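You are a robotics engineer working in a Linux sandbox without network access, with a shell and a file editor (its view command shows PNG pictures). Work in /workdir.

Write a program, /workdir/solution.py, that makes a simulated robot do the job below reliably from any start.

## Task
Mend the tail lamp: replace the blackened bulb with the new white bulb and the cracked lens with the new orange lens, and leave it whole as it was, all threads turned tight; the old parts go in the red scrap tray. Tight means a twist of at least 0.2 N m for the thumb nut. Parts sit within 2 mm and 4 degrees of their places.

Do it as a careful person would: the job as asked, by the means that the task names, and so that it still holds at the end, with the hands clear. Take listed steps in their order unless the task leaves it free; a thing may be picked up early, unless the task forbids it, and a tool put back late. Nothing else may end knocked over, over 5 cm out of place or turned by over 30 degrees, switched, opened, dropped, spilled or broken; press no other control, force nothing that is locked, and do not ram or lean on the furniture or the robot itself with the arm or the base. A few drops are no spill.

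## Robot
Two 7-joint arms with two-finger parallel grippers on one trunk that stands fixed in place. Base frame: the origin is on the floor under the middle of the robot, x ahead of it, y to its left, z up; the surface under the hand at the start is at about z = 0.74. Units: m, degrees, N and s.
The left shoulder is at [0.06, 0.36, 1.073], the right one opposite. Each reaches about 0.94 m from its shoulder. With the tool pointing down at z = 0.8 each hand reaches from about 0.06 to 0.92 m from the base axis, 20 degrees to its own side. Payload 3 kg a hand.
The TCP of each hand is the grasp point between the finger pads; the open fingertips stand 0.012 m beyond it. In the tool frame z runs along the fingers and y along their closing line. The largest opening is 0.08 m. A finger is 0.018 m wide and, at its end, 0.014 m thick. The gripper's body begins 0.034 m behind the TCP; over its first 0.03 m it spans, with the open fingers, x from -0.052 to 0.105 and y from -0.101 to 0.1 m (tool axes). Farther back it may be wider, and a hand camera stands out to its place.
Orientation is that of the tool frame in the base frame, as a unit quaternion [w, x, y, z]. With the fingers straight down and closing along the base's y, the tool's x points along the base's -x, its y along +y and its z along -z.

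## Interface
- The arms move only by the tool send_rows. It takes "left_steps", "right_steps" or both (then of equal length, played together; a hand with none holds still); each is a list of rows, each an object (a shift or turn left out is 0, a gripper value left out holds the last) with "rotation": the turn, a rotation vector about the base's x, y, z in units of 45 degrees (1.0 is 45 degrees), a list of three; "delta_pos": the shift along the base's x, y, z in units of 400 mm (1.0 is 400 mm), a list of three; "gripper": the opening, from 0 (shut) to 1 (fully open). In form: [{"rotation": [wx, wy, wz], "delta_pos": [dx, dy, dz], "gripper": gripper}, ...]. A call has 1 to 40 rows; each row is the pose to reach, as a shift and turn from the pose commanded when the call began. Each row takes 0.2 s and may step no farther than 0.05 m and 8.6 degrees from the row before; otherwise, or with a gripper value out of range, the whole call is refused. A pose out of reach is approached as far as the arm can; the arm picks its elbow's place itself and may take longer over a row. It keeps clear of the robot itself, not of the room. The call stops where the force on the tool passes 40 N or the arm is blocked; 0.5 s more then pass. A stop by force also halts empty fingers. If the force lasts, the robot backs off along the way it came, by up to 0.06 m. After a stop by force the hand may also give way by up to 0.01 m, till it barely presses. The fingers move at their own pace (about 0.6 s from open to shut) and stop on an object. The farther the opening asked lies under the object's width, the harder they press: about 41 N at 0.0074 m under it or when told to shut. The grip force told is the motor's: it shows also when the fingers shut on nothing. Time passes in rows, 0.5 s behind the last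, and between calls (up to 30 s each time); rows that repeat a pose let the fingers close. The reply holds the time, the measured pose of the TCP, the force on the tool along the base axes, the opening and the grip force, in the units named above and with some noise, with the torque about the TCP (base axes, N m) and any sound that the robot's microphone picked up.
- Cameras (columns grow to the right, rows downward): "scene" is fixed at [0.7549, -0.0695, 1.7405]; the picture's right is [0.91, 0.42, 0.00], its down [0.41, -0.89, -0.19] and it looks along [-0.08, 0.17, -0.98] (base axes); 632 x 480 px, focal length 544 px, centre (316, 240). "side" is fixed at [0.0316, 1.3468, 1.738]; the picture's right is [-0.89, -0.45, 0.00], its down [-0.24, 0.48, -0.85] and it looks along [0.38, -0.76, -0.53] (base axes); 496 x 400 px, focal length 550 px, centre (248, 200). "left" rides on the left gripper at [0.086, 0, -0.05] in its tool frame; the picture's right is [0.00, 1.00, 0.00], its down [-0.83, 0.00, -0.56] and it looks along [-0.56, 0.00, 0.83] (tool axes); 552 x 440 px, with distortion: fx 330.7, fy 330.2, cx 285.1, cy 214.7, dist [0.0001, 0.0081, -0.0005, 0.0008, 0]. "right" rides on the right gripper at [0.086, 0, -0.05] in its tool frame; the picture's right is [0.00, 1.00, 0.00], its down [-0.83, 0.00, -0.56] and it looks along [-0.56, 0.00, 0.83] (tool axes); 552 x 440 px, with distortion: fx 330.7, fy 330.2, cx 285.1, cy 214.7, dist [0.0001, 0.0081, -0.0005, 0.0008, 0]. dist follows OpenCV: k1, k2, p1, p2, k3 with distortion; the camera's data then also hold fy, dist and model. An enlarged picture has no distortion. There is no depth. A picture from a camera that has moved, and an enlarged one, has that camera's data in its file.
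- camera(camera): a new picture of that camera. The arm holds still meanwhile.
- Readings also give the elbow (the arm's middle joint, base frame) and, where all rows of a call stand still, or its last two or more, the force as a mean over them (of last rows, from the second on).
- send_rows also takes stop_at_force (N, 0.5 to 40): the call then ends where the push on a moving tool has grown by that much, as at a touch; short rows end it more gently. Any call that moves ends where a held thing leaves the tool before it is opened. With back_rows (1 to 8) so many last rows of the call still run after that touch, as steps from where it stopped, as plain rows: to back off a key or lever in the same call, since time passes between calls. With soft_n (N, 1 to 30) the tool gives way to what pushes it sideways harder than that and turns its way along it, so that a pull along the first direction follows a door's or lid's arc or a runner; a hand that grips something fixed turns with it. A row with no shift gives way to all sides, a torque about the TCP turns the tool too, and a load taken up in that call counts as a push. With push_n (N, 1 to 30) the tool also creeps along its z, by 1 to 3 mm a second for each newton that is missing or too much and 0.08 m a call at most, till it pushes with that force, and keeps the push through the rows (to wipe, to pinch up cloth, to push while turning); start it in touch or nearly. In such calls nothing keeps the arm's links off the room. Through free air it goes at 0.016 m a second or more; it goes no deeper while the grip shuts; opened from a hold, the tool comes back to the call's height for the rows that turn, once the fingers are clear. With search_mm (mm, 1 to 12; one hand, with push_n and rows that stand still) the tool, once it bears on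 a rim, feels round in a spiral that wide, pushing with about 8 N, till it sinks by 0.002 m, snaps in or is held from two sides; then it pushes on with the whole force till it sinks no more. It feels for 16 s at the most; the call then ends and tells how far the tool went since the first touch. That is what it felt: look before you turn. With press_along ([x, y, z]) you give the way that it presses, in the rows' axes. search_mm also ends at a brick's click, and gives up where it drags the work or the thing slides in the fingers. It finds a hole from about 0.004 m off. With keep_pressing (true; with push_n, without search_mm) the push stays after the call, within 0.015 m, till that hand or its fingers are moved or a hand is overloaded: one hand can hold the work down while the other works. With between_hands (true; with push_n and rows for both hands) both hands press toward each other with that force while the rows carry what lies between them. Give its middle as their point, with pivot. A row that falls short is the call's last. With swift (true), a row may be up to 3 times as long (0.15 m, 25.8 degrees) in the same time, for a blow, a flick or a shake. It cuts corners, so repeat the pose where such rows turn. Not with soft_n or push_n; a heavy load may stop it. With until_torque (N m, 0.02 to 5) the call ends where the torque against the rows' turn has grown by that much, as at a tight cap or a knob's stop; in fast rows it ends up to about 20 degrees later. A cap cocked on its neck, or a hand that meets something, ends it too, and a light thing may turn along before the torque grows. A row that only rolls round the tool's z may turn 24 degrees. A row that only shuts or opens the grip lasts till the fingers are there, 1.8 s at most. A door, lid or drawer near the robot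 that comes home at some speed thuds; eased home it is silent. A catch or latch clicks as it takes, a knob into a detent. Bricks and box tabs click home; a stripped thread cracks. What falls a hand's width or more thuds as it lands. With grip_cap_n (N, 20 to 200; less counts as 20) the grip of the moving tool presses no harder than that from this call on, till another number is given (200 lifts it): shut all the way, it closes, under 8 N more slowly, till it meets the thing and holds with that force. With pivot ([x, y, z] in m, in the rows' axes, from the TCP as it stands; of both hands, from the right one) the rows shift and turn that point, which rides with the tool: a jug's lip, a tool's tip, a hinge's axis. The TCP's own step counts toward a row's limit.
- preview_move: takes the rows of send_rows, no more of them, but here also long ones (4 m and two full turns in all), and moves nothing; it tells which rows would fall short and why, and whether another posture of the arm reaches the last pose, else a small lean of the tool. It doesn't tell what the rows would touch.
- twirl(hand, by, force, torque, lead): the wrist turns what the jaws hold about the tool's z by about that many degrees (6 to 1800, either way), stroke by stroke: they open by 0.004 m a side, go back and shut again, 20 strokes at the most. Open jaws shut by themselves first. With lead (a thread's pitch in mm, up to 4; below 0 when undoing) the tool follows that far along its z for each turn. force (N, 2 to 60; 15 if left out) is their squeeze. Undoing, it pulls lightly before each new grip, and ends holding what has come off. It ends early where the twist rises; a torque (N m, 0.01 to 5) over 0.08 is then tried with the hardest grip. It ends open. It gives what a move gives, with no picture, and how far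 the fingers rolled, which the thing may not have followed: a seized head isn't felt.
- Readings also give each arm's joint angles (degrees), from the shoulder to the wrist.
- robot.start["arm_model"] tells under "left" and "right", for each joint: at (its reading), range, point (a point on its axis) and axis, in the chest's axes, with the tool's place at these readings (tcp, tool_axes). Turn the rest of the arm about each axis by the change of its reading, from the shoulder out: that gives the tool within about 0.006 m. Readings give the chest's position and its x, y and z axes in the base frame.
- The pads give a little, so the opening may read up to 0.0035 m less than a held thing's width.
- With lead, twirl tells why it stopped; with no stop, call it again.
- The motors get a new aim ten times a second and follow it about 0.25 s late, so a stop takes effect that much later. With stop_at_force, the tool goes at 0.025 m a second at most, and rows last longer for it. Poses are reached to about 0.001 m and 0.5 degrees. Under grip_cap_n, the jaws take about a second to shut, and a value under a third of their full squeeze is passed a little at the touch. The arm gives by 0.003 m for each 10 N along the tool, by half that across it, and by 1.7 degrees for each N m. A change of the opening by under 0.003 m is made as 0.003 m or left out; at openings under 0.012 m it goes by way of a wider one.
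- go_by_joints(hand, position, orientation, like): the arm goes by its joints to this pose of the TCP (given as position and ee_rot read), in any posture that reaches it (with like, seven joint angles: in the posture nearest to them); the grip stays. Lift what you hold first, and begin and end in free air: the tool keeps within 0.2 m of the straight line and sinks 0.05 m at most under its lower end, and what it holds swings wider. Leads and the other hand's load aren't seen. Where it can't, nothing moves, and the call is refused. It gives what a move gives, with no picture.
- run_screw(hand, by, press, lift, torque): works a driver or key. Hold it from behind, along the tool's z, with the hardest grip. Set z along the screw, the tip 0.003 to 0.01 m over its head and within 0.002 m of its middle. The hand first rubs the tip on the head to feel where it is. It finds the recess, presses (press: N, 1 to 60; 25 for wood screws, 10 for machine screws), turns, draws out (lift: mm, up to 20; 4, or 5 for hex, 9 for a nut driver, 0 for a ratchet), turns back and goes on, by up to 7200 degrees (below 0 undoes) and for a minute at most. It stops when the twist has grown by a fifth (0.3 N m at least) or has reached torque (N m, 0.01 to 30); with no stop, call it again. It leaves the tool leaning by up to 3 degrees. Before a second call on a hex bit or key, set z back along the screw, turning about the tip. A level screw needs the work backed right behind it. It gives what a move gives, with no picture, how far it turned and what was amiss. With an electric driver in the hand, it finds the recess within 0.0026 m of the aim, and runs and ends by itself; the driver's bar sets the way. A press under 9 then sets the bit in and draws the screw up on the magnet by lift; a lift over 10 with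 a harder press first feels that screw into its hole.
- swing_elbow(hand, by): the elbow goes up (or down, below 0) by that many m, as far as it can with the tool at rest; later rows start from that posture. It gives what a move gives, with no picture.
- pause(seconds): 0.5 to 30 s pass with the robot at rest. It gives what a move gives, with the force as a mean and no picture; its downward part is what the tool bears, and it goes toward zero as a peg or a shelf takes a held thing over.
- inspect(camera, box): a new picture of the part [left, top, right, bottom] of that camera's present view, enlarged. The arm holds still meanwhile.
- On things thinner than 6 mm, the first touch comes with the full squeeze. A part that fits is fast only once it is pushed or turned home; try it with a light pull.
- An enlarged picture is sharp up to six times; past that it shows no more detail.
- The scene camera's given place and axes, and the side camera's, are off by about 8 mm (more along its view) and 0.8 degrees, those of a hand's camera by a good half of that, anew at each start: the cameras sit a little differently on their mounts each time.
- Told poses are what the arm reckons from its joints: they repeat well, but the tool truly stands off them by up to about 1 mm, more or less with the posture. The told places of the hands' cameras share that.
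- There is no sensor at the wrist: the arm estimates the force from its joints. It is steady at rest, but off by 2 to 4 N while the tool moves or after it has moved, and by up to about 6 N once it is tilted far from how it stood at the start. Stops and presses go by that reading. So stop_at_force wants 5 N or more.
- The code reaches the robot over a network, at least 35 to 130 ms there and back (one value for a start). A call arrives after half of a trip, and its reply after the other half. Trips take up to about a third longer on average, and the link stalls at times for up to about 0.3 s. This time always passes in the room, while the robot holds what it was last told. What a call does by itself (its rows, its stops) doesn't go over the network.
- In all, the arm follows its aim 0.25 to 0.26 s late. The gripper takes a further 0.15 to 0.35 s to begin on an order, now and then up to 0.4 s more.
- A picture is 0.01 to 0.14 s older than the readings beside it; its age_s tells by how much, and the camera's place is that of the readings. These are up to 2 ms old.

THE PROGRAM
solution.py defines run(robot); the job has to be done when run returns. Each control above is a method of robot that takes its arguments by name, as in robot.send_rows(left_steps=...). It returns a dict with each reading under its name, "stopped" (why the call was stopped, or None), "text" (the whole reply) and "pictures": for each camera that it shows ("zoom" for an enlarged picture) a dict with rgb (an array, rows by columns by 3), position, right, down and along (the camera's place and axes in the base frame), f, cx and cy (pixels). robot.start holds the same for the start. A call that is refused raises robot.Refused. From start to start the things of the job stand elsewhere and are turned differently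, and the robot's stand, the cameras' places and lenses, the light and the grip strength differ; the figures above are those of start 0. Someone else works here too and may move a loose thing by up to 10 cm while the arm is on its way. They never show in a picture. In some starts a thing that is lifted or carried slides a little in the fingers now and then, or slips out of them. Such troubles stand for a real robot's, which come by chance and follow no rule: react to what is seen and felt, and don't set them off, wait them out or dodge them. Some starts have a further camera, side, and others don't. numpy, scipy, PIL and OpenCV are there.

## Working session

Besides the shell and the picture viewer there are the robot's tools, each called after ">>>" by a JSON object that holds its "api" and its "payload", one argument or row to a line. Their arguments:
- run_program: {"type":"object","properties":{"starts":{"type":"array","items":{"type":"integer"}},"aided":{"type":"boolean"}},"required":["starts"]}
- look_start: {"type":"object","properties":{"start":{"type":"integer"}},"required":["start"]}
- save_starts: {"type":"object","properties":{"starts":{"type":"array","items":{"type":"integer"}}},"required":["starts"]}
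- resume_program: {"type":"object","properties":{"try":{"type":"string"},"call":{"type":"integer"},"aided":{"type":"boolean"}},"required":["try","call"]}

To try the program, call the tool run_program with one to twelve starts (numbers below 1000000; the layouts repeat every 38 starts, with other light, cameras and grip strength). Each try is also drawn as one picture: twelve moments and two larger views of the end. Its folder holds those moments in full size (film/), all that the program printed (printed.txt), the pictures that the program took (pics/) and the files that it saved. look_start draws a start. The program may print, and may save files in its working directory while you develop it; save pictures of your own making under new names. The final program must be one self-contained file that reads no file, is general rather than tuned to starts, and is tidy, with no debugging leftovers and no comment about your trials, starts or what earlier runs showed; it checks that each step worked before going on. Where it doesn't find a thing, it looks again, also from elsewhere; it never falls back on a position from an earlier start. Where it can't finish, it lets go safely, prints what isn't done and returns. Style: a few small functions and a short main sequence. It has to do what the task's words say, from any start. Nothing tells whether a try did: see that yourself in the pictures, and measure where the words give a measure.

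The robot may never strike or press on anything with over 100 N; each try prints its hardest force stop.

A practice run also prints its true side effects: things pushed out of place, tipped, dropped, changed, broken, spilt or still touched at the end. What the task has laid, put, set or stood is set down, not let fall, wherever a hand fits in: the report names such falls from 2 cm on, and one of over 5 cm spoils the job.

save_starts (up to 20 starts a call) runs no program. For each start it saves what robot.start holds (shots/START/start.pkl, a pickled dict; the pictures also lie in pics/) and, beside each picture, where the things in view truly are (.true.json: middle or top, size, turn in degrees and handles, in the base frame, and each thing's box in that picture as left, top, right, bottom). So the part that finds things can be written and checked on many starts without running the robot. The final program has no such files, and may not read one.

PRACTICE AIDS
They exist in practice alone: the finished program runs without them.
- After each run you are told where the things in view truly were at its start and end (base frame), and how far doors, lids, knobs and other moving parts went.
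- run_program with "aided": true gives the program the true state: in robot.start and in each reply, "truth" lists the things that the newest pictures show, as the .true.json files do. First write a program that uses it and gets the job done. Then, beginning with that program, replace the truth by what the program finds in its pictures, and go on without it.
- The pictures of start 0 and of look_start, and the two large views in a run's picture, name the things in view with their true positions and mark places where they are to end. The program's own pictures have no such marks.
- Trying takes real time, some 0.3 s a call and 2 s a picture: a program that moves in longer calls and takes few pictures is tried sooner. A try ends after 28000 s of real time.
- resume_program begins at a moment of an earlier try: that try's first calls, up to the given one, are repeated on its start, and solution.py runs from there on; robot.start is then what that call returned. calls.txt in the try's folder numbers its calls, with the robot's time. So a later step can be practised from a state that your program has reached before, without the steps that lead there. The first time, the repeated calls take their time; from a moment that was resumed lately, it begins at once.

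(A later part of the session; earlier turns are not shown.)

>>> {"api": "run_program", "payload": {
  "starts": [35,5,13],
  "aided": true
}}

```text
start 35: the program ran to its end; ended at 826 s after 479 calls; force stops 0; side effects: none; picture: runs/021_start35/film.png
truly, at the start (base frame, m): tail lamp body middle [0.572, 0.026, 0.766], turned -100.0 degrees; orange lens middle [0.706, 0.149, 0.76], turned 154.0 degrees; red lens middle [0.572, 0.026, 0.782], turned -100.0 degrees; white lens middle [0.562, -0.035, 0.782], turned -100.0 degrees; chrome bezel middle [0.572, 0.026, 0.773], turned -100.0 degrees; white bulb middle [0.546, 0.256, 0.751], turned 110.0 degrees; thumb nut middle [0.591, 0.131, 0.786], turned -100.0 degrees; thumb nut middle [0.554, -0.078, 0.786], turned -100.0 degrees; cracked lens middle [0.583, 0.087, 0.782], turned -100.0 degrees; red scrap tray inside top [0.67, -0.255, 0.744], turned -90.0 degrees; red scrap tray middle [0.67, -0.255, 0.755], turned -90.0 degrees; drilled block middle [0.69, 0.335, 0.749], turned -90.0 degrees; tail lamp leaflet middle [0.92, -0.062, 0.873], turned -90.0 degrees
truly, at the end (base frame, m): tail lamp body middle [0.574, 0.025, 0.766], turned -100.0 degrees; orange lens middle [0.706, 0.149, 0.76], turned 154.0 degrees; red lens middle [0.575, 0.025, 0.782], turned -100.0 degrees; white lens middle [0.564, -0.036, 0.782], turned -100.0 degrees; chrome bezel middle [0.54, 0.414, 0.745], turned -100.0 degrees; white bulb middle [0.501, 0.197, 0.751], turned -104.0 degrees; thumb nut middle [0.6, 0.308, 0.747], turned -93.0 degrees; thumb nut middle [0.48, 0.129, 0.747], turned -44.0 degrees; blackened bulb middle [0.677, -0.302, 0.766], turned -88.0 degrees; cracked lens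 middle [0.67, -0.239, 0.764], turned 0.0 degrees; red scrap tray inside top [0.67, -0.255, 0.744], turned -90.0 degrees; drilled block middle [0.69, 0.335, 0.749], turned -90.0 degrees; red scrap tray middle [0.67, -0.255, 0.755], turned -90.0 degrees
hift<pick<fetch [0.4948 0.2066 0.7834] [-45.    0.2] F [-1.7, -0.1, -0.1] Tz -0.07 w 0.0237 j3 6  
 797.9    plan set_down [0.495  0.205  0.7586] -404.7 0.0
 801.0 #459 l go<set_down<park [0.495  0.2053 0.7664] [-45.   0.] F [-2.2, -0.5, 1.2] Tz -0.01 w 0.0237 j3 5  
 802.8 #460 l shift<touch_down<set_down [0.4951 0.2055 0.7587] [-45.   0.] F [-1.6, 0.7, 0.9] Tz -0.21 w 0.0237 j3 4 stopped in row 6 (left hand): the force on the tool changed by as much 
 803.8 #461 l grip<let_go<set_down [0.4951 0.2055 0.7586] [-45.   0.] F [-1.7, 0.6, 0.9] Tz -0.2 w 0.0397 j3 4  
 804.9 #462 l shift<back_off<set_down [0.4946 0.2053 0.8037] [-44.9   0.2] F [-2.5, 0.1, 0.7] Tz -0.16 w 0.0397 j3 7  
 804.9    plan reach_for [0.4951 0.2056 0.759 ] -45.0 0.0
 806.2 #464    fit measure new bulb [0.4867 0.2185 0.771 ] [0. 0. 0.] m 0.30 moved [0.6 2.5 0. ] ('ERR', [-14.3, 20.5], 0.751, -104.0, 80) 
 806.2 #464    fit measure new bulb [0.4952 0.2058 0.753 ] [314.3   0.    0. ] m 0.96 moved [-2.8  3.2  0. ] ('ERR', [-5.8, 7.8], 0.751, -104.0, 80) 
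 809.5 #466 l go<lower<reach_for [0.4951 0.2064 0.7617] [-44.9  -0. ] F [-1.4, -0.7, 1.5] Tz -0.02 w 0.0426 j3 5  
 812.1 #468 l grip<clasp<pick [0.495  0.2056 0.7583] [-44.9   0.1] F [-1.0, 0.9, 1.8] Tz -0.11 w 0.0237 j3 4  
 812.8 #469 l shift<pick<fetch [0.495  0.2056 0.7835] [-44.9   0.1] F [-1.1, 0.0, -0.2] Tz 0.03 w 0.0237 j3 6  
 812.8    plan set_down [0.495  0.205  0.7583] -404.3 0.0
 816.0 #471 l go<set_down<park [0.4952 0.2045 0.7659] [-44.4   0.2] F [-1.4, -1.0, 0.5] Tz -0.04 w 0.0237 j3 5  
 817.9 #472 l shift<touch_down<set_down [0.495  0.2051 0.7582] [-44.4   0.1] F [-2.0, -1.8, 0.2] Tz 0.05 w 0.0237 j3 4 stopped in row 7 (left hand): the force on the tool changed by as much 
 819.0 #473 l grip<let_go<set_down [0.495  0.2051 0.7582] [-44.4   0.1] F [-1.8, -1.9, 0.0] Tz 0.05 w 0.0397 j3 4  
 820.0 #474 l shift<back_off<set_down [0.4946 0.205  0.803 ] [-44.4   0.2] F [-1.8, -0.6, 2.4] Tz -0.16 w 0.0397 j3 7  
fit_bulb: the new bulb can't be taken upright
 820.8 #475 r grip<let_go<recover [ 0.3998 -0.4194  1.0398] [ 0.1 -0.5] F [0.1, 1.0, -0.5] Tz 0.1 w 0.08 j3 -1  
 822.1 #476 l grip<let_go<recover [0.4947 0.2048 0.8033] [-44.4   0.1] F [-1.7, -0.6, 2.7] Tz -0.16 w 0.0556 j3 7  
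 823.1 #477 l shift<back_off<recover [0.4946 0.2048 0.8472] [-44.4   0.1] F [-1.0, 0.1, 0.2] Tz -0.04 w 0.0556 j3 9  
=====  823.1 #477 <lambda> []
=====  826.1 #479 <lambda> []
Not done: fit_bulb, fit_part, fit_part, screw_on, screw_on, put_lamp_back

start 5: the program ran to its end; ended at 848 s after 505 calls; force stops 0; side effects: none; picture: runs/021_start5/film.png
truly, at the start (base frame, m): tail lamp body middle [0.73, 0.115, 0.766], turned -144.0 degrees; orange lens middle [0.628, 0.443, 0.76], turned 79.0 degrees; red lens middle [0.73, 0.115, 0.782], turned -144.0 degrees; white lens middle [0.68, 0.078, 0.782], turned -144.0 degrees; chrome bezel middle [0.73, 0.115, 0.773], turned -144.0 degrees; white bulb middle [0.618, 0.286, 0.751], turned -52.0 degrees; thumb nut middle [0.815, 0.178, 0.786], turned -144.0 degrees; thumb nut middle [0.644, 0.052, 0.786], turned -144.0 degrees; cracked lens middle [0.78, 0.151, 0.782], turned -144.0 degrees; red scrap tray inside top [0.72, -0.155, 0.744], turned -90.0 degrees; drilled block middle [0.74, 0.435, 0.749], turned -90.0 degrees; red scrap tray middle [0.72, -0.155, 0.755], turned -90.0 degrees
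truly, at the end (base frame, m): tail lamp body middle [0.639, 0.042, 0.766], turned -114.0 degrees; orange lens middle [0.628, 0.443, 0.76], turned 79.0 degrees; red lens middle [0.639, 0.042, 0.782], turned -113.0 degrees; white lens middle [0.614, -0.015, 0.782], turned -114.0 degrees; chrome bezel middle [0.54, 0.311, 0.745], turned -89.0 degrees; white bulb middle [0.646, 0.355, 0.751], turned -137.0 degrees; thumb nut middle [0.705, 0.235, 0.747], turned -91.0 degrees; thumb nut middle [0.54, 0.13, 0.747], turned -56.0 degrees; blackened bulb middle [0.737, -0.111, 0.766], turned -90.0 degrees; cracked lens middle [0.721, -0.169, 0.764], turned 0.0 degrees; red scrap tray inside top [0.72, -0.155, 0.744], turned -90.0 degrees; drilled block middle [0.74, 0.435, 0.749], turned -90.0 degrees
ft<pick<fetch [0.63   0.3535 0.7829] [-45.5   0.1] F [0.5, 1.3, -0.6] Tz 0.03 w 0.0238 j3 3  
 818.3    plan set_down [0.6299 0.3551 0.7586] -406.7 0.0
 821.5 #483 l go<set_down<park [0.6302 0.3553 0.7669] [-46.5  -0.3] F [1.1, 0.8, -1.1] Tz 0.15 w 0.0238 j3 3  
 823.4 #484 l shift<touch_down<set_down [0.63   0.3556 0.7587] [-46.5  -0.3] F [-0.2, 1.0, -2.3] Tz 0.01 w 0.0238 j3 3 stopped in row 7 (left hand): the force on the tool changed by as much 
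 824.4 #485 l grip<let_go<set_down [0.63   0.3556 0.7586] [-46.5  -0.3] F [-0.2, 1.1, -2.2] Tz 0.03 w 0.0396 j3 3  
 825.3 #486 l shift<back_off<set_down [0.6299 0.3554 0.8033] [-46.4  -0.3] F [-0.1, 1.1, -0.5] Tz 0.01 w 0.0396 j3 3  
 825.3    plan reach_for [0.6301 0.3555 0.759 ] -45.0 0.0
 826.6 #488    fit measure new bulb [0.6197 0.367  0.771 ] [0. 0. 0.] m 0.28 moved [-0.4  3.4  0. ] ('ERR', [-17.3, 20.0], 0.751, -136.0, 80) 
 826.6 #488    fit measure new bulb [0.6285 0.3531 0.753 ] [318.1   0.    0. ] m 1.00 moved [-4.6  3.6  0. ] ('ERR', [-8.5, 6.1], 0.751, -136.0, 80) 
 831.5 #492 l go<lower<reach_for [0.6278 0.3528 0.7615] [-45.3   0.1] F [0.4, 1.2, -1.8] Tz 0.0 w 0.0428 j3 3  
 833.8 #494 l grip<clasp<pick [0.6287 0.3534 0.7589] [-44.8   0.1] F [-0.2, 0.2, -0.8] Tz 0.03 w 0.0241 j3 3  
 834.6 #495 l shift<pick<fetch [0.6283 0.3535 0.7838] [-44.8   0.1] F [-1.2, -0.2, 0.5] Tz 0.09 w 0.0241 j3 3  
 834.6    plan set_down [0.63   0.355  0.7589] -408.1 0.0
 837.7 #497 l go<set_down<park [0.63   0.3551 0.7659] [-48.2   0.3] F [-1.7, -0.8, -1.5] Tz 0.12 w 0.0241 j3 4  
 839.6 #498 l shift<touch_down<set_down [0.6301 0.3553 0.759 ] [-48.2   0.3] F [-0.4, 0.8, 0.2] Tz 0.06 w 0.0238 j3 4 stopped in row 7 (left hand): the force on the tool changed by as much 
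 840.8 #499 l grip<let_go<set_down [0.6302 0.3554 0.759 ] [-48.2   0.3] F [-0.5, 0.9, 0.4] Tz 0.08 w 0.04 j3 4  
 841.9 #500 l shift<back_off<set_down [0.6293 0.3554 0.8042] [-48.2   0.3] F [-1.0, 0.3, -1.9] Tz -0.04 w 0.04 j3 5  
fit_bulb: the new bulb can't be taken upright
 842.6 #501 r grip<let_go<recover [ 0.4    -0.42    1.0401] [ 0.2 -0.3] F [-1.7, -0.8, -2.5] Tz -0.01 w 0.0799 j3 -5  
 843.8 #502 l grip<let_go<recover [0.6295 0.3555 0.804 ] [-48.2   0.3] F [-0.7, 0.3, -1.7] Tz -0.04 w 0.0558 j3 5  
 844.8 #503 l shift<back_off<recover [0.6293 0.3558 0.8481] [-48.2   0.3] F [-1.3, 1.0, -3.3] Tz 0.08 w 0.0558 j3 5  
=====  844.8 #503 <lambda> []
=====  847.9 #505 <lambda> []
Not done: fit_bulb, fit_part, fit_part, screw_on, screw_on, put_lamp_back

start 13: the program ran to its end; ended at 881 s after 521 calls; force stops 1, the hardest at 201 N; side effects: none; picture: runs/021_start13/film.png
truly, at the start (base frame, m): tail lamp body middle [0.814, 0.099, 0.766], turned -102.0 degrees; orange lens middle [0.708, 0.304, 0.76], turned -3.0 degrees; red lens middle [0.814, 0.099, 0.782], turned -102.0 degrees; white lens middle [0.802, 0.039, 0.782], turned -102.0 degrees; chrome bezel middle [0.814, 0.099, 0.773], turned -102.0 degrees; white bulb middle [0.785, 0.278, 0.751], turned -99.0 degrees; thumb nut middle [0.836, 0.203, 0.786], turned -102.0 degrees; thumb nut middle [0.793, -0.004, 0.786], turned -102.0 degrees; cracked lens middle [0.827, 0.16, 0.782], turned -102.0 degrees; red scrap tray inside top [0.82, -0.155, 0.744], turned -90.0 degrees; red scrap tray middle [0.82, -0.155, 0.755], turned -90.0 degrees; drilled block middle [0.84, 0.435, 0.749], turned -90.0 degrees
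truly, at the end (base frame, m): tail lamp body middle [0.667, 0.025, 0.766], turned -100.0 degrees; orange lens middle [0.708, 0.304, 0.76], turned -3.0 degrees; red lens middle [0.667, 0.024, 0.782], turned -102.0 degrees; white lens middle [0.656, -0.036, 0.782], turned -101.0 degrees; chrome bezel middle [0.69, 0.49, 0.745], turned -76.0 degrees; white bulb middle [0.622, 0.288, 0.751], turned -132.0 degrees; thumb nut middle [0.676, 0.235, 0.747], turned -110.0 degrees; thumb nut middle [0.645, 0.385, 0.747], turned -122.0 degrees; blackened bulb middle [0.796, -0.126, 0.766], turned -92.0 degrees; cracked lens middle [0.812, -0.172, 0.764], turned -165.0 degrees; red scrap tray inside top [0.819, -0.155, 0.744], turned -90.0 degrees
0.6142 0.2944 0.7834] [ 9.9 -0.1] F [0.5, 1.5, -0.7] Tz -0.45 w 0.0243 j3 -7  
 851.6    plan set_down [0.6146 0.2951 0.7586] -381.2 0.0
 855.4 #501 l go<set_down<park [0.6148 0.2956 0.7663] [-21.2   0.2] F [-1.5, 1.2, 2.4] Tz -0.22 w 0.0243 j3 -1  
 857.5 #502 l shift<touch_down<set_down [0.6146 0.2957 0.7585] [-21.2   0.2] F [-0.3, 1.6, 2.0] Tz -0.14 w 0.0243 j3 -1 stopped in row 7 (left hand): the force on the tool changed by as much 
 858.4 #503 l grip<let_go<set_down [0.6146 0.2957 0.7585] [-21.2   0.2] F [0.0, 1.4, 1.7] Tz -0.14 w 0.0403 j3 -1  
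 859.4 #504 l shift<back_off<set_down [0.6144 0.2954 0.8037] [-21.8  -0.3] F [0.3, 0.5, -0.4] Tz -0.39 w 0.0403 j3 -1  
 859.4    plan reach_for [0.615  0.2955 0.759 ] -20.0 0.0
 860.6 #506    fit measure new bulb [0.6026 0.3006 0.771 ] [0. 0. 0.] m 0.21 moved [-0.4  2.   0. ] ('ERR', [-21.4, 12.6], 0.751, -133.0, 80) 
 860.6 #506    fit measure new bulb [0.6159 0.2939 0.753 ] [314.9   0.    0. ] m 0.93 moved [-5.1  1.3  0. ] ('ERR', [-8.1, 5.9], 0.751, -133.0, 80) 
 863.9 #508 l go<lower<reach_for [0.6162 0.2941 0.7613] [-19.9   0.2] F [-0.8, 0.9, 2.7] Tz -0.28 w 0.0752 j3 -1  
 867.4 #510 l grip<clasp<pick [0.6155 0.2936 0.7586] [-19.8  -0. ] F [-0.5, 0.6, 1.7] Tz -0.21 w 0.0243 j3 -1  
 868.2 #511 l shift<pick<fetch [0.6151 0.2939 0.7831] [-19.9  -0.1] F [-0.5, 1.3, 0.5] Tz -0.13 w 0.0243 j3 -1  
 868.2    plan set_down [0.6147 0.2951 0.7586] -379.9 0.0
 871.3 #513 l go<set_down<park [0.6147 0.2946 0.7659] [-19.9   0.2] F [-0.5, 0.8, 3.1] Tz -0.13 w 0.0243 j3 -1  
 873.0 #514 l shift<touch_down<set_down [0.6143 0.2947 0.7587] [-19.9   0.2] F [-0.3, 2.3, 3.5] Tz -0.29 w 0.0243 j3 -1 stopped in row 6 (left hand): the force on the tool changed by as much 
 874.2 #515 l grip<let_go<set_down [0.6144 0.2947 0.7587] [-19.9   0.2] F [-0.2, 2.2, 3.6] Tz -0.3 w 0.0403 j3 -1  
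 875.1 #516 l shift<back_off<set_down [0.6145 0.2946 0.8036] [-19.9   0.2] F [-0.9, 1.1, -0.3] Tz -0.19 w 0.0403 j3 -1  
fit_bulb: the new bulb can't be taken upright
 875.9 #517 r grip<let_go<recover [ 0.3998 -0.4202  1.0396] [-0.1  0.2] F [0.7, -0.6, 2.3] Tz 0.02 w 0.0799 j3 -5  
 877.0 #518 l grip<let_go<recover [0.6146 0.2946 0.8038] [-19.9   0.2] F [-1.1, 1.0, 0.0] Tz -0.18 w 0.0563 j3 -1  
 878.0 #519 l shift<back_off<recover [0.6139 0.2946 0.8489] [-19.9   0.2] F [0.2, 1.0, -0.9] Tz -0.25 w 0.0563 j3 -2  
=====  878.0 #519 <lambda> []
=====  880.9 #521 <lambda> []
Not done: fit_bulb, fit_part, fit_part, screw_on, screw_on, put_lamp_back
```

```bash
cd /workdir; cat > tmp/lg.sh <<'E'
#!/bin/sh
# lg.sh RUN FROM TO : compact log between two patterns
sed -n "/$2/,/$3/p" /workdir/runs/$1/printed.txt | sed 's/  */ /g; s/stopped in row/STOP/; s/the force on the tool changed by as muc.*/touch/' | cut -c1-${4:-190}
E
chmod +x tmp/lg.sh; grep -n -E "^=====|^[a-z_]+:|short|by joints|work pose" runs/021_start13/printed.txt | cut -c1-260 | head -40; tmp/lg.sh 021_start13 "=====.*draw_lamp" "=====.*unscrew"
```

```text
1:=====    0.0 #0 survey []
5:  40.2 #26 by joints right [-41.9, -40.4, 30.7, 156.0, 22.2, 61.6, -28.3] -> [-4.3, -35.0, -5.7, 156.7, -3.7, 58.1, -7.0] None
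12:=====   54.5 #34 draw_lamp_near []
13:   work pose [  0.8144   0.0981   0.74   258.1414   0.       0.    ] -> [  0.6644   0.0231   0.74   258.1414   0.       0.    ]
24:=====   82.4 #50 unscrew ['thumb nut']
46:=====  208.4 #82 unscrew ['thumb nut']
68:=====  334.3 #111 take_off_bezel []
81:=====  358.6 #128 scrap ['cracked lens']
82: 363.2 #131 by joints left [-45.1, -41.1, 33.6, 155.5, 24.6, 62.6, -30.2] -> [-4.3, -34.9, -5.6, 156.7, -3.7, 58.1, -6.9] None
97:=====  393.3 #152 loosen_bulb []
112:loosen_bulb: the left hand was stopped: stopped in row 2 (right hand): the force on the tool passed its limit at 201 N (the readings are from after the stop); the commanded pose is now the measured one
132:=====  468.0 #201 scrap ['blackened bulb']
133: 472.7 #204 by joints left [-32.0, -37.4, 21.2, 156.5, 15.0, 59.5, -22.4] -> [-4.5, -35.1, -5.5, 156.8, -3.7, 57.9, -7.0] None
148:=====  502.5 #225 fit_bulb []
149: 507.0 #228 by joints right [7.2, -36.1, -17.1, 156.5, -11.1, 59.0, -0.7] -> [-3.4, -35.1, -6.4, 156.7, -4.1, 58.1, -6.4] None
195:fit_bulb: the new bulb can't be taken upright
244:fit_bulb: the new bulb can't be taken upright
296:fit_bulb: the new bulb can't be taken upright
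345:fit_bulb: the new bulb can't be taken upright
394:fit_bulb: the new bulb can't be taken upright
398:=====  878.0 #519 <lambda> []
399:=====  880.9 #521 <lambda> []
===== 54.5 #34 draw_lamp_near []
 work pose [ 0.8144 0.0981 0.74 258.1414 0. 0. ] -> [ 0.6644 0.0231 0.74 258.1414 0. 0. ]
 60.9 #36 fit track lamp [0.8145 0.0985 0.74 ] [258.2 0. 0. ] m 0.87 moved [0.1 0.3 0. ] ('ERR', [0.5, -0.5], 0.766, -102.0, 0) 
 60.9 plan slide_lamp [0.8268 0.1572 0.7715] 258.2 0.0
 62.3 #38 fit track lamp [0.8142 0.0978 0.74 ] [258.2 0. 0. ] m 0.82 moved [-0.3 -0.6 0. ] ('ERR', [0.2, -1.2], 0.766, -102.0, 0) 
 67.5 #42 l go<lower<slide_lamp [0.8259 0.1566 0.7734] [-102. 0.2] F [0.1, -0.3, 1.5] Tz -0.2 w 0.0799 j3 23 
 70.0 #44 l grip<clasp<slide_lamp [0.8262 0.1568 0.7718] [-101.4 -0.1] F [-5.0, 1.5, 1.9] Tz -0.27 w 0.0639 j3 22 
 74.9 #45 l go<slide_lamp<draw_lamp_near [0.7319 0.11 0.7716] [-101. -0.1] F [5.4, 3.2, 0.1] Tz 0.25 w 0.0639 j3 25 
 77.9 #46 l go<slide_lamp<draw_lamp_near [0.6796 0.0839 0.7717] [-101. -0.2] F [5.6, 3.8, -0.2] Tz 0.24 w 0.0639 j3 25 
 80.1 #47 l grip<let_go<slide_lamp [0.6787 0.0841 0.7716] [-100.9 -0.2] F [0.8, 1.1, 0.3] Tz -0.23 w 0.0799 j3 25 
 81.0 #48 l shift<back_off<slide_lamp [0.677 0.0809 0.8309] [-101.9 0.3] F [-0.6, 0.2, 0.0] Tz -0.37 w 0.0799 j3 28 
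 82.4 #50 fit track lamp [0.6682 0.0253 0.74 ] [-100.7 0. 0. ] m 0.80 moved [0.1 0.3 0. ] ('ERR', [0.2, -1.7], 0.766, -101.0, 0) 
===== 82.4 #50 unscrew ['thumb nut']
```

View /workdir/runs/021_start13/film.png

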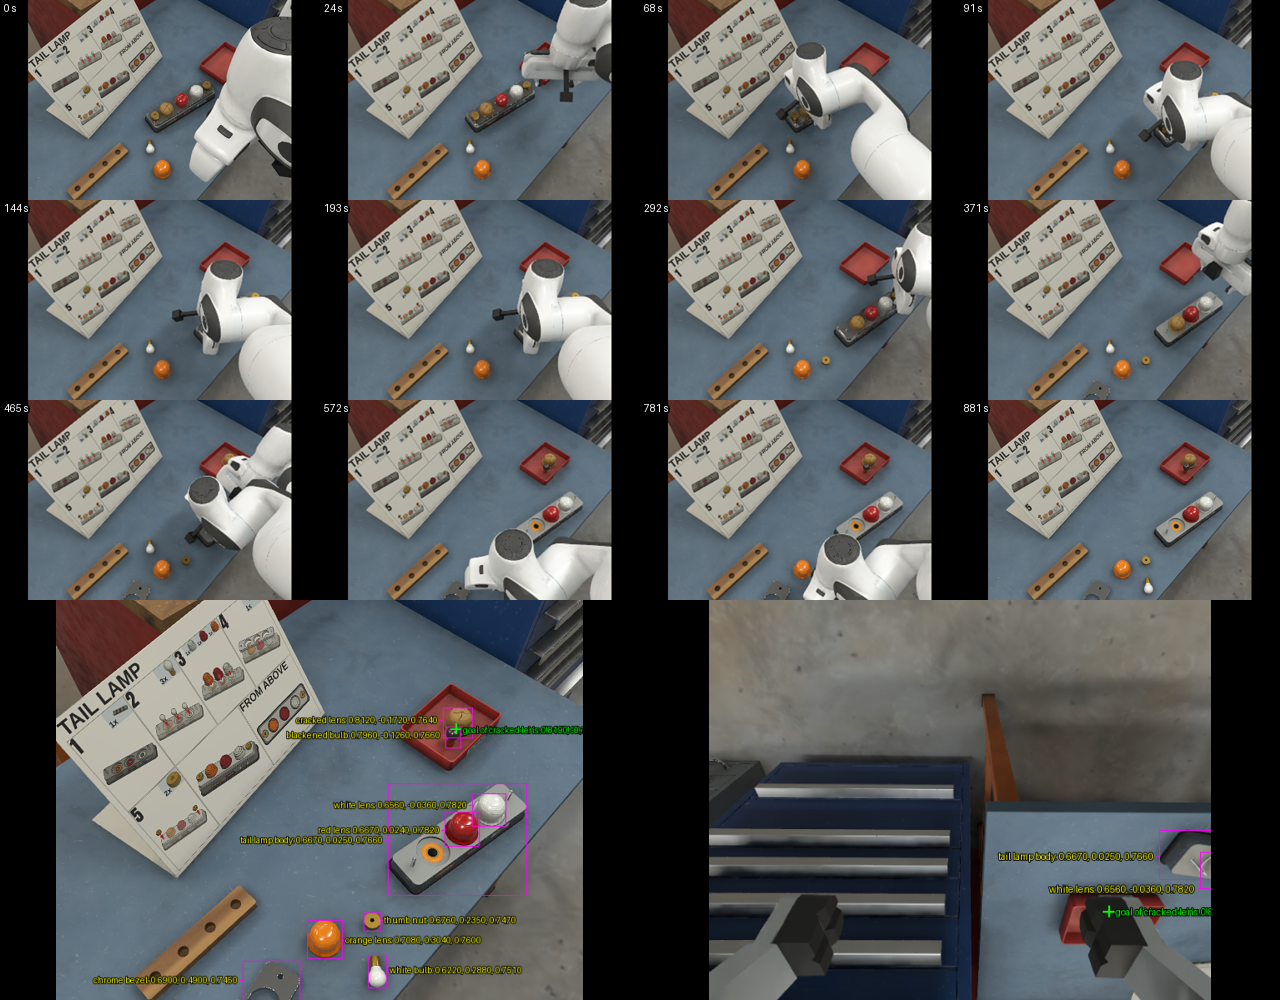

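```bash
cd /workdir && wc -l dev/*.py && cat dev/p1.py dev/p2.py
```

```text
   93 dev/dbg.py
   17 dev/e1.py
   17 dev/e10.py
   16 dev/e11.py
   17 dev/e12.py
   34 dev/e13.py
   27 dev/e14.py
   17 dev/e2.py
   20 dev/e3.py
   39 dev/e4.py
   15 dev/e5.py
   14 dev/e6.py
   20 dev/e7.py
   17 dev/e8.py
   24 dev/e9.py
   52 dev/lib0.py
   69 dev/lib1.py
   69 dev/lib2.py
  168 dev/p1.py
  118 dev/p2.py
  292 dev/p3.py
  316 dev/p4.py
  275 dev/p5.py
   20 dev/x1.py
 1766 total
"""Mends the tail lamp: new bulb and new lens in, the old ones into the scrap tray."""
from contextlib import suppress
from dataclasses import dataclass, field

import cv2
import numpy as np
from scipy import ndimage
from scipy.spatial.transform import Rotation

UP = np.array([0.0, 0.0, 1.0])
TABLE = 0.74
TABLE_RGB = np.array([96.0, 114.0, 130.0])


class Trouble(Exception):
    """A step didn't go as it should."""


# ---------------------------------------------------------------- geometry

def unit(degrees):
    return np.array([np.cos(np.radians(degrees)), np.sin(np.radians(degrees)), 0.0])


def heading(vector):
    return np.degrees(np.arctan2(vector[1], vector[0]))


def wrap(degrees):
    return (degrees + 180) % 360 - 180


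def at(point, z):
    return np.array([point[0], point[1], z])


def apart(a, b):
    return np.hypot(a[0] - b[0], a[1] - b[1])


def turn(yaw, tilt=(0, 0, 0)):
    """A turn about the vertical, then a tilt (a level rotation vector), both in degrees."""
    return Rotation.from_rotvec(tilt, degrees=True) * Rotation.from_euler("z", yaw, degrees=True)


def attitude(yaw, lean=0.0):
    """The tool pointing down and leaning toward the heading yaw; its camera is on the opposite side."""
    return Rotation.from_euler("yz", [180 - lean, yaw], degrees=True)


def placed(points, pose):
    """Points of a thing at its pose: x, y, z of its foot, yaw, tilt about x and about y."""
    return turn(pose[3], [*pose[4:], 0]).apply(points) + pose[:3]


def pose_at(point, yaw=0.0):
    return np.array([*point[:3], yaw, 0.0, 0.0])


def ring(radius, z, x=0.0, count=32):
    angles = np.linspace(0, 2 * np.pi, count, endpoint=False)
    return np.c_[x + radius * np.cos(angles), radius * np.sin(angles), np.full(count, z)]


def disc(radius, z, x=0.0):
    return np.vstack([ring(radius, z, x, 12), ring(radius * 0.6, z, x, 8)])


def lathe(profile, x=0.0):
    return np.vstack([ring(radius, z, x) for radius, z in profile])


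def slab(length, width, corner, *heights):
    arc = ring(corner, 0.0, count=24)[:7] + [length / 2 - corner, width / 2 - corner, 0]
    rim = np.vstack([arc * [x, y, 1] for x in (1, -1) for y in (1, -1)])
    return np.vstack([rim + z * UP for z in heights])


def grid(xs, ys, zs):
    return np.stack(np.meshgrid(xs, ys, zs, indexing="ij"), -1).reshape(-1, 3)


def frame(length, width, z):
    xs, ys = np.linspace(-length / 2, length / 2, 9), np.linspace(-width / 2, width / 2, 5)
    return np.vstack([grid(xs, ys[[0, -1]], [z]), grid(xs[[0, -1]], ys[1:-1], [z])])


def subdivided(corners, step):
    """A way through these poses (x, y, z, yaw, lean) in steps that the arm accepts."""
    legs = [corners[:1]]
    for start, end in zip(corners, corners[1:]):
        count = max(np.linalg.norm((end - start)[:3]) / step, np.linalg.norm((end - start)[3:]) / 7.5)
        legs.append(np.linspace(start, end, int(np.ceil(count)) + 1)[1:])
    return np.vstack(legs)


# ---------------------------------------------------------------- seeing

def finger_solids(opening):
    """Both fingers as convex pieces in the tool frame."""
    sections = [(0.0125, -0.001, 0.0150), (-0.011, -0.001, 0.0165), (-0.012, 0.004, 0.0185), (-0.045, 0.012, 0.034)]
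    cuts = [grid([-0.0105, 0.0105], [opening / 2 + inner, opening / 2 + outer], [z]) for z, inner, outer in sections]
    return [np.vstack(cuts[k:k + 2]) * [1, side, 1] for side in (1, -1) for k in (0, 2)]


def colour_masks(rgb):
    hue, saturation, value = cv2.split(cv2.cvtColor(rgb / 255, cv2.COLOR_RGB2HSV))
    hue = wrap(hue)
    blueness = (rgb[..., 2] - rgb[..., 0]) / (rgb[..., 2] + rgb[..., 0] + 8)
    table = (blueness > 0.07) & (blueness < 0.27) & (abs(hue + 152) < 25) & (value > 0.16)
    warm = (hue > 17) & (hue < 65) & (saturation > 0.33)
    orange = warm & (hue < 34) & (saturation > 0.68)
    red = (abs(hue) < 15) & (saturation > 0.35)
    return {"table": table, "thing": ~table, "warm": warm, "cool": ~warm, "red": red, "not red": ~red,
            "orange": orange, "tan": warm & ~orange, "brass": warm & (hue > 37),
            "pale": (saturation < 0.17) & (value > 0.36) & ~table, "dark": (value < 0.3) & (saturation < 0.35) & ~table}


class View:
    """One picture of a hand's camera, undistorted and balanced on the table's colour."""

    def __init__(self, hand, picture, see_load=False):
        self.hand, self.tool, self.tcp = hand, hand.rot, hand.pos
        self.axes = np.array([picture["right"], picture["down"], picture["along"]], float)
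        self.place = np.array(picture["position"], float)
        self.focal = np.array([picture["f"], picture.get("fy", picture["f"])])
        self.centre = np.array([picture["cx"], picture["cy"]])
        matrix = np.vstack([np.c_[np.diag(self.focal), self.centre], UP])
        maps = cv2.initUndistortRectifyMap(matrix, np.array(picture.get("dist", [0.0] * 5)), None, matrix,
                                           picture["rgb"].shape[1::-1], cv2.CV_32FC1)
        rgb = cv2.remap(np.float32(picture["rgb"]), *maps, cv2.INTER_LINEAR, borderMode=cv2.BORDER_REPLICATE)
        if hand.gain is None:
            hand.gain = table_gain(rgb)
        rgb = cv2.GaussianBlur(np.float32(rgb * hand.gain), (0, 0), 0.8)
        self.shades = rgb @ np.float32([[0.2, 1, 0], [0.2, -1, 1], [0.2, 0, -1]])
        clear = np.ones(rgb.shape[:2], np.uint8)
        for solid in finger_solids(hand.opening) + ([] if see_load else hand.load_solids()):
            corners = self.pixels(self.tool.apply(solid) + self.tcp)
            cv2.fillConvexPoly(clear, cv2.convexHull(np.int32(corners)), 0)
        margin = 5 if hand.mount.any() else 35
        self.clear = np.pad(cv2.erode(clear, np.ones((margin, margin), np.uint8))[4:-4, 4:-4], 4) > 0
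        self.colours = {name: mask & self.clear for name, mask in colour_masks(rgb).items()}

    def pixels(self, points, mount=None):
        mount = self.hand.mount if mount is None else mount
        axes = Rotation.from_rotvec(mount[3:], degrees=True).as_matrix()
        local = ((points - self.place) @ self.axes.T - mount[:3]) @ axes
        return local[..., :2] / np.maximum(local[..., 2:], 0.005) * self.focal + self.centre

    def index(self, pixels):
        last = np.array(self.clear.shape[::-1]) - 1
        columns, rows = np.moveaxis(np.clip(np.rint(pixels), 0, last).astype(int), -1, 0)
        return rows, columns


def table_gain(rgb):
    middle = rgb[100:300, 100:450].reshape(-1, 3)
    blueness = (middle[:, 2] + 4) / (middle[:, 0] + 4)
    return TABLE_RGB / np.median(middle[blueness >= np.percentile(blueness, 50)], 0)


def share(views, colour, points):
    """How much of each set of points (last two axes) shows this colour; hidden points count little."""
    hits = seen = 0
    for view in views:
        index = view.index(view.pixels(points))
        hits, seen = hits + view.colours[colour][index].sum(-1), seen + view.clear[index].sum(-1)
    return hits / np.maximum(seen, 0.6 * points.shape[-2])


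@dataclass(eq=False)
class Shape:
    """How a thing looks: colour marks to find it by, and convex solids with their layers to fit it by."""
    round_marks: list
    solids: list
    turning_marks: list = ()
    period: int = 0
    least: float = 0.45
    rest: float = 0.0

    @property
    def points(self):
        return np.vstack([np.zeros(3), *(points for points, _ in self.solids)])


def sifted(views, marks, spots, scores, least, yaw=0.0):
    for colour, points in marks:
        scores = scores * share(views, colour, spots[:, None] + turn(yaw).apply(points))
        spots, scores = spots[scores > least], scores[scores > least]
    return spots, scores


def find(views, shape, near=None, radius=0.13, floor=TABLE):
    """The pose at which the shape's marks best match the pictures, or None."""
    low, high = ([0.3, -0.5], [1.05, 0.75]) if near is None else (near[:2] - radius, near[:2] + radius)
    spots = grid(*(np.arange(a, b, 0.003) for a, b in zip(low, high)), [floor + shape.rest])
    colour, points = shape.round_marks[0]
    spots = spots[share(views, colour, spots[:, None] + points[::7]) > 0]
    candidates = sifted(views, shape.round_marks, spots, 1.0, shape.least)
    best, pose = shape.least, None
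    for yaw in range(0, shape.period + 1, 4):
        spots, scores = sifted(views, shape.turning_marks, *candidates, 0.95 * best, yaw)
        if len(spots) and scores.max() > best:
            best, top = scores.max(), spots[scores.argmax()]
            pose = pose_at(spots[(scores > 0.95 * best) & (np.linalg.norm(spots - top, axis=1) < 0.03)].mean(0), yaw)
    return pose


def outline(view, solids, pose, mount):
    """Points on the visible outlines of the solids, and the outlines' normals in the picture."""
    hulls = []
    for points, layer in solids:
        pixels = view.pixels(placed(points, pose), mount)
        order = cv2.convexHull(np.float32(pixels), returnPoints=False)[:, 0]
        hulls.append((points[order], pixels[order], layer))
    found, normals = [], []
    for points, pixels, layer in hulls:
        sides = np.roll(pixels, -1, 0) - pixels
        lengths = np.linalg.norm(sides, axis=1) + 1e-9
        ends = np.r_[0, np.cumsum(lengths)]
        stations = np.interp(np.arange(0, ends[-1] - 0.01, max(4, ends[-1] / 400)), ends, np.arange(len(ends)))
        k, part = stations.astype(int), stations[:, None] % 1
        samples = points[k] + part * (np.roll(points, -1, 0) - points)[k]
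        spots = view.pixels(placed(samples, pose), mount)
        keep = view.clear[view.index(spots)]
        for other_points, other, other_layer in hulls:
            if other_points is not points and other_layer >= layer:
                keep &= ~covered(other, spots)
        found.append(samples[keep])
        normals.append((sides[:, ::-1] * [1, -1] / lengths[:, None])[k][keep])
    return np.vstack(found), np.vstack(normals)


def covered(hull, spots, margin=2.0):
    sides = np.roll(hull, -1, 0) - hull
    outward = sides[:, ::-1] * [1, -1] / (np.linalg.norm(sides, axis=1, keepdims=True) + 1e-9)
    return (spots @ outward.T - (hull * outward).sum(1) < margin).all(1)


def edges(view, spots, normals, reach):
    """The clearest colour edge within reach pixels along each normal, and how clear it is."""
    steps = np.arange(-reach - 1, reach + 1.1, 0.5)
    lines = np.float32(spots[:, None] + normals[:, None] * steps[:, None])
    shades = cv2.remap(view.shades, lines[..., 0], lines[..., 1], cv2.INTER_LINEAR, borderMode=cv2.BORDER_REPLICATE)
    slope = np.linalg.norm(shades[:, 2:] - shades[:, :-2], axis=2) * view.clear[view.index(lines[:, 1:-1])]
    before, middle, after, steps = slope[:, :-2], slope[:, 1:-1], slope[:, 2:], steps[2:-2]
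    peaks = middle * (middle >= before) * (middle > after) * (before * after > 0)
    pick = np.arange(len(spots)), (peaks * np.exp(-(steps / reach) ** 2)).argmax(1)
    offset = steps[pick[1]] + 0.25 * (after - before)[pick] / np.maximum((2 * middle - before - after)[pick], 1e-3)
    return spots + normals * np.clip(offset, -reach, reach)[:, None], np.clip((peaks[pick] - 1.5) / 5, 0, 1)


def fit(views, solids, pose, slack, mount_slack=(0,) * 6, reaches=(12, 8, 5, 3, 2, 2)):
    """Moves the pose, and the camera's mount if allowed, till the outlines lie on edges.

    Returns the pose, the mount and the share of the outline that found an edge."""
    start = np.r_[pose, views[0].hand.mount]
    slack = np.r_[slack, mount_slack]
    basis = np.diag(slack)[slack > 0]
    moved, matched = np.zeros(len(basis)), 0.0
    for reach in reaches:
        now, pairs = start + moved @ basis, []
        for view in views:
            points, normals = outline(view, solids, now[:6], now[6:])
            if len(points):
                pairs.append((view, points, normals,
                              *edges(view, view.pixels(placed(points, now[:6]), now[6:]), normals, reach)))
        if sum(len(pair[1]) for pair in pairs) < 12:
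            break
        clarity = np.concatenate([pair[4] for pair in pairs])

        def misses(change):
            state = start + change @ basis
            return np.concatenate([((view.pixels(placed(points, state[:6]), state[6:]) - found) * normals).sum(1)
                                   for view, points, normals, found, _ in pairs])

        miss = misses(moved)
        slopes = np.array([misses(moved + 0.01 * step) - miss for step in np.eye(len(basis))]).T / 0.01
        step = np.zeros(len(basis))
        for _ in range(6):
            weights = 0.2 * clarity / (1 + ((miss + slopes @ step) / (0.35 * reach)) ** 2)
            step = -np.linalg.solve(slopes.T * weights @ slopes + np.eye(len(basis)), slopes.T * weights @ miss + moved)
        moved = moved + step
        matched = np.mean((abs(miss + slopes @ step) < 1.2) & (clarity > 0.3))
    result = start + moved @ basis
    return result[:6], result[6:], matched
```

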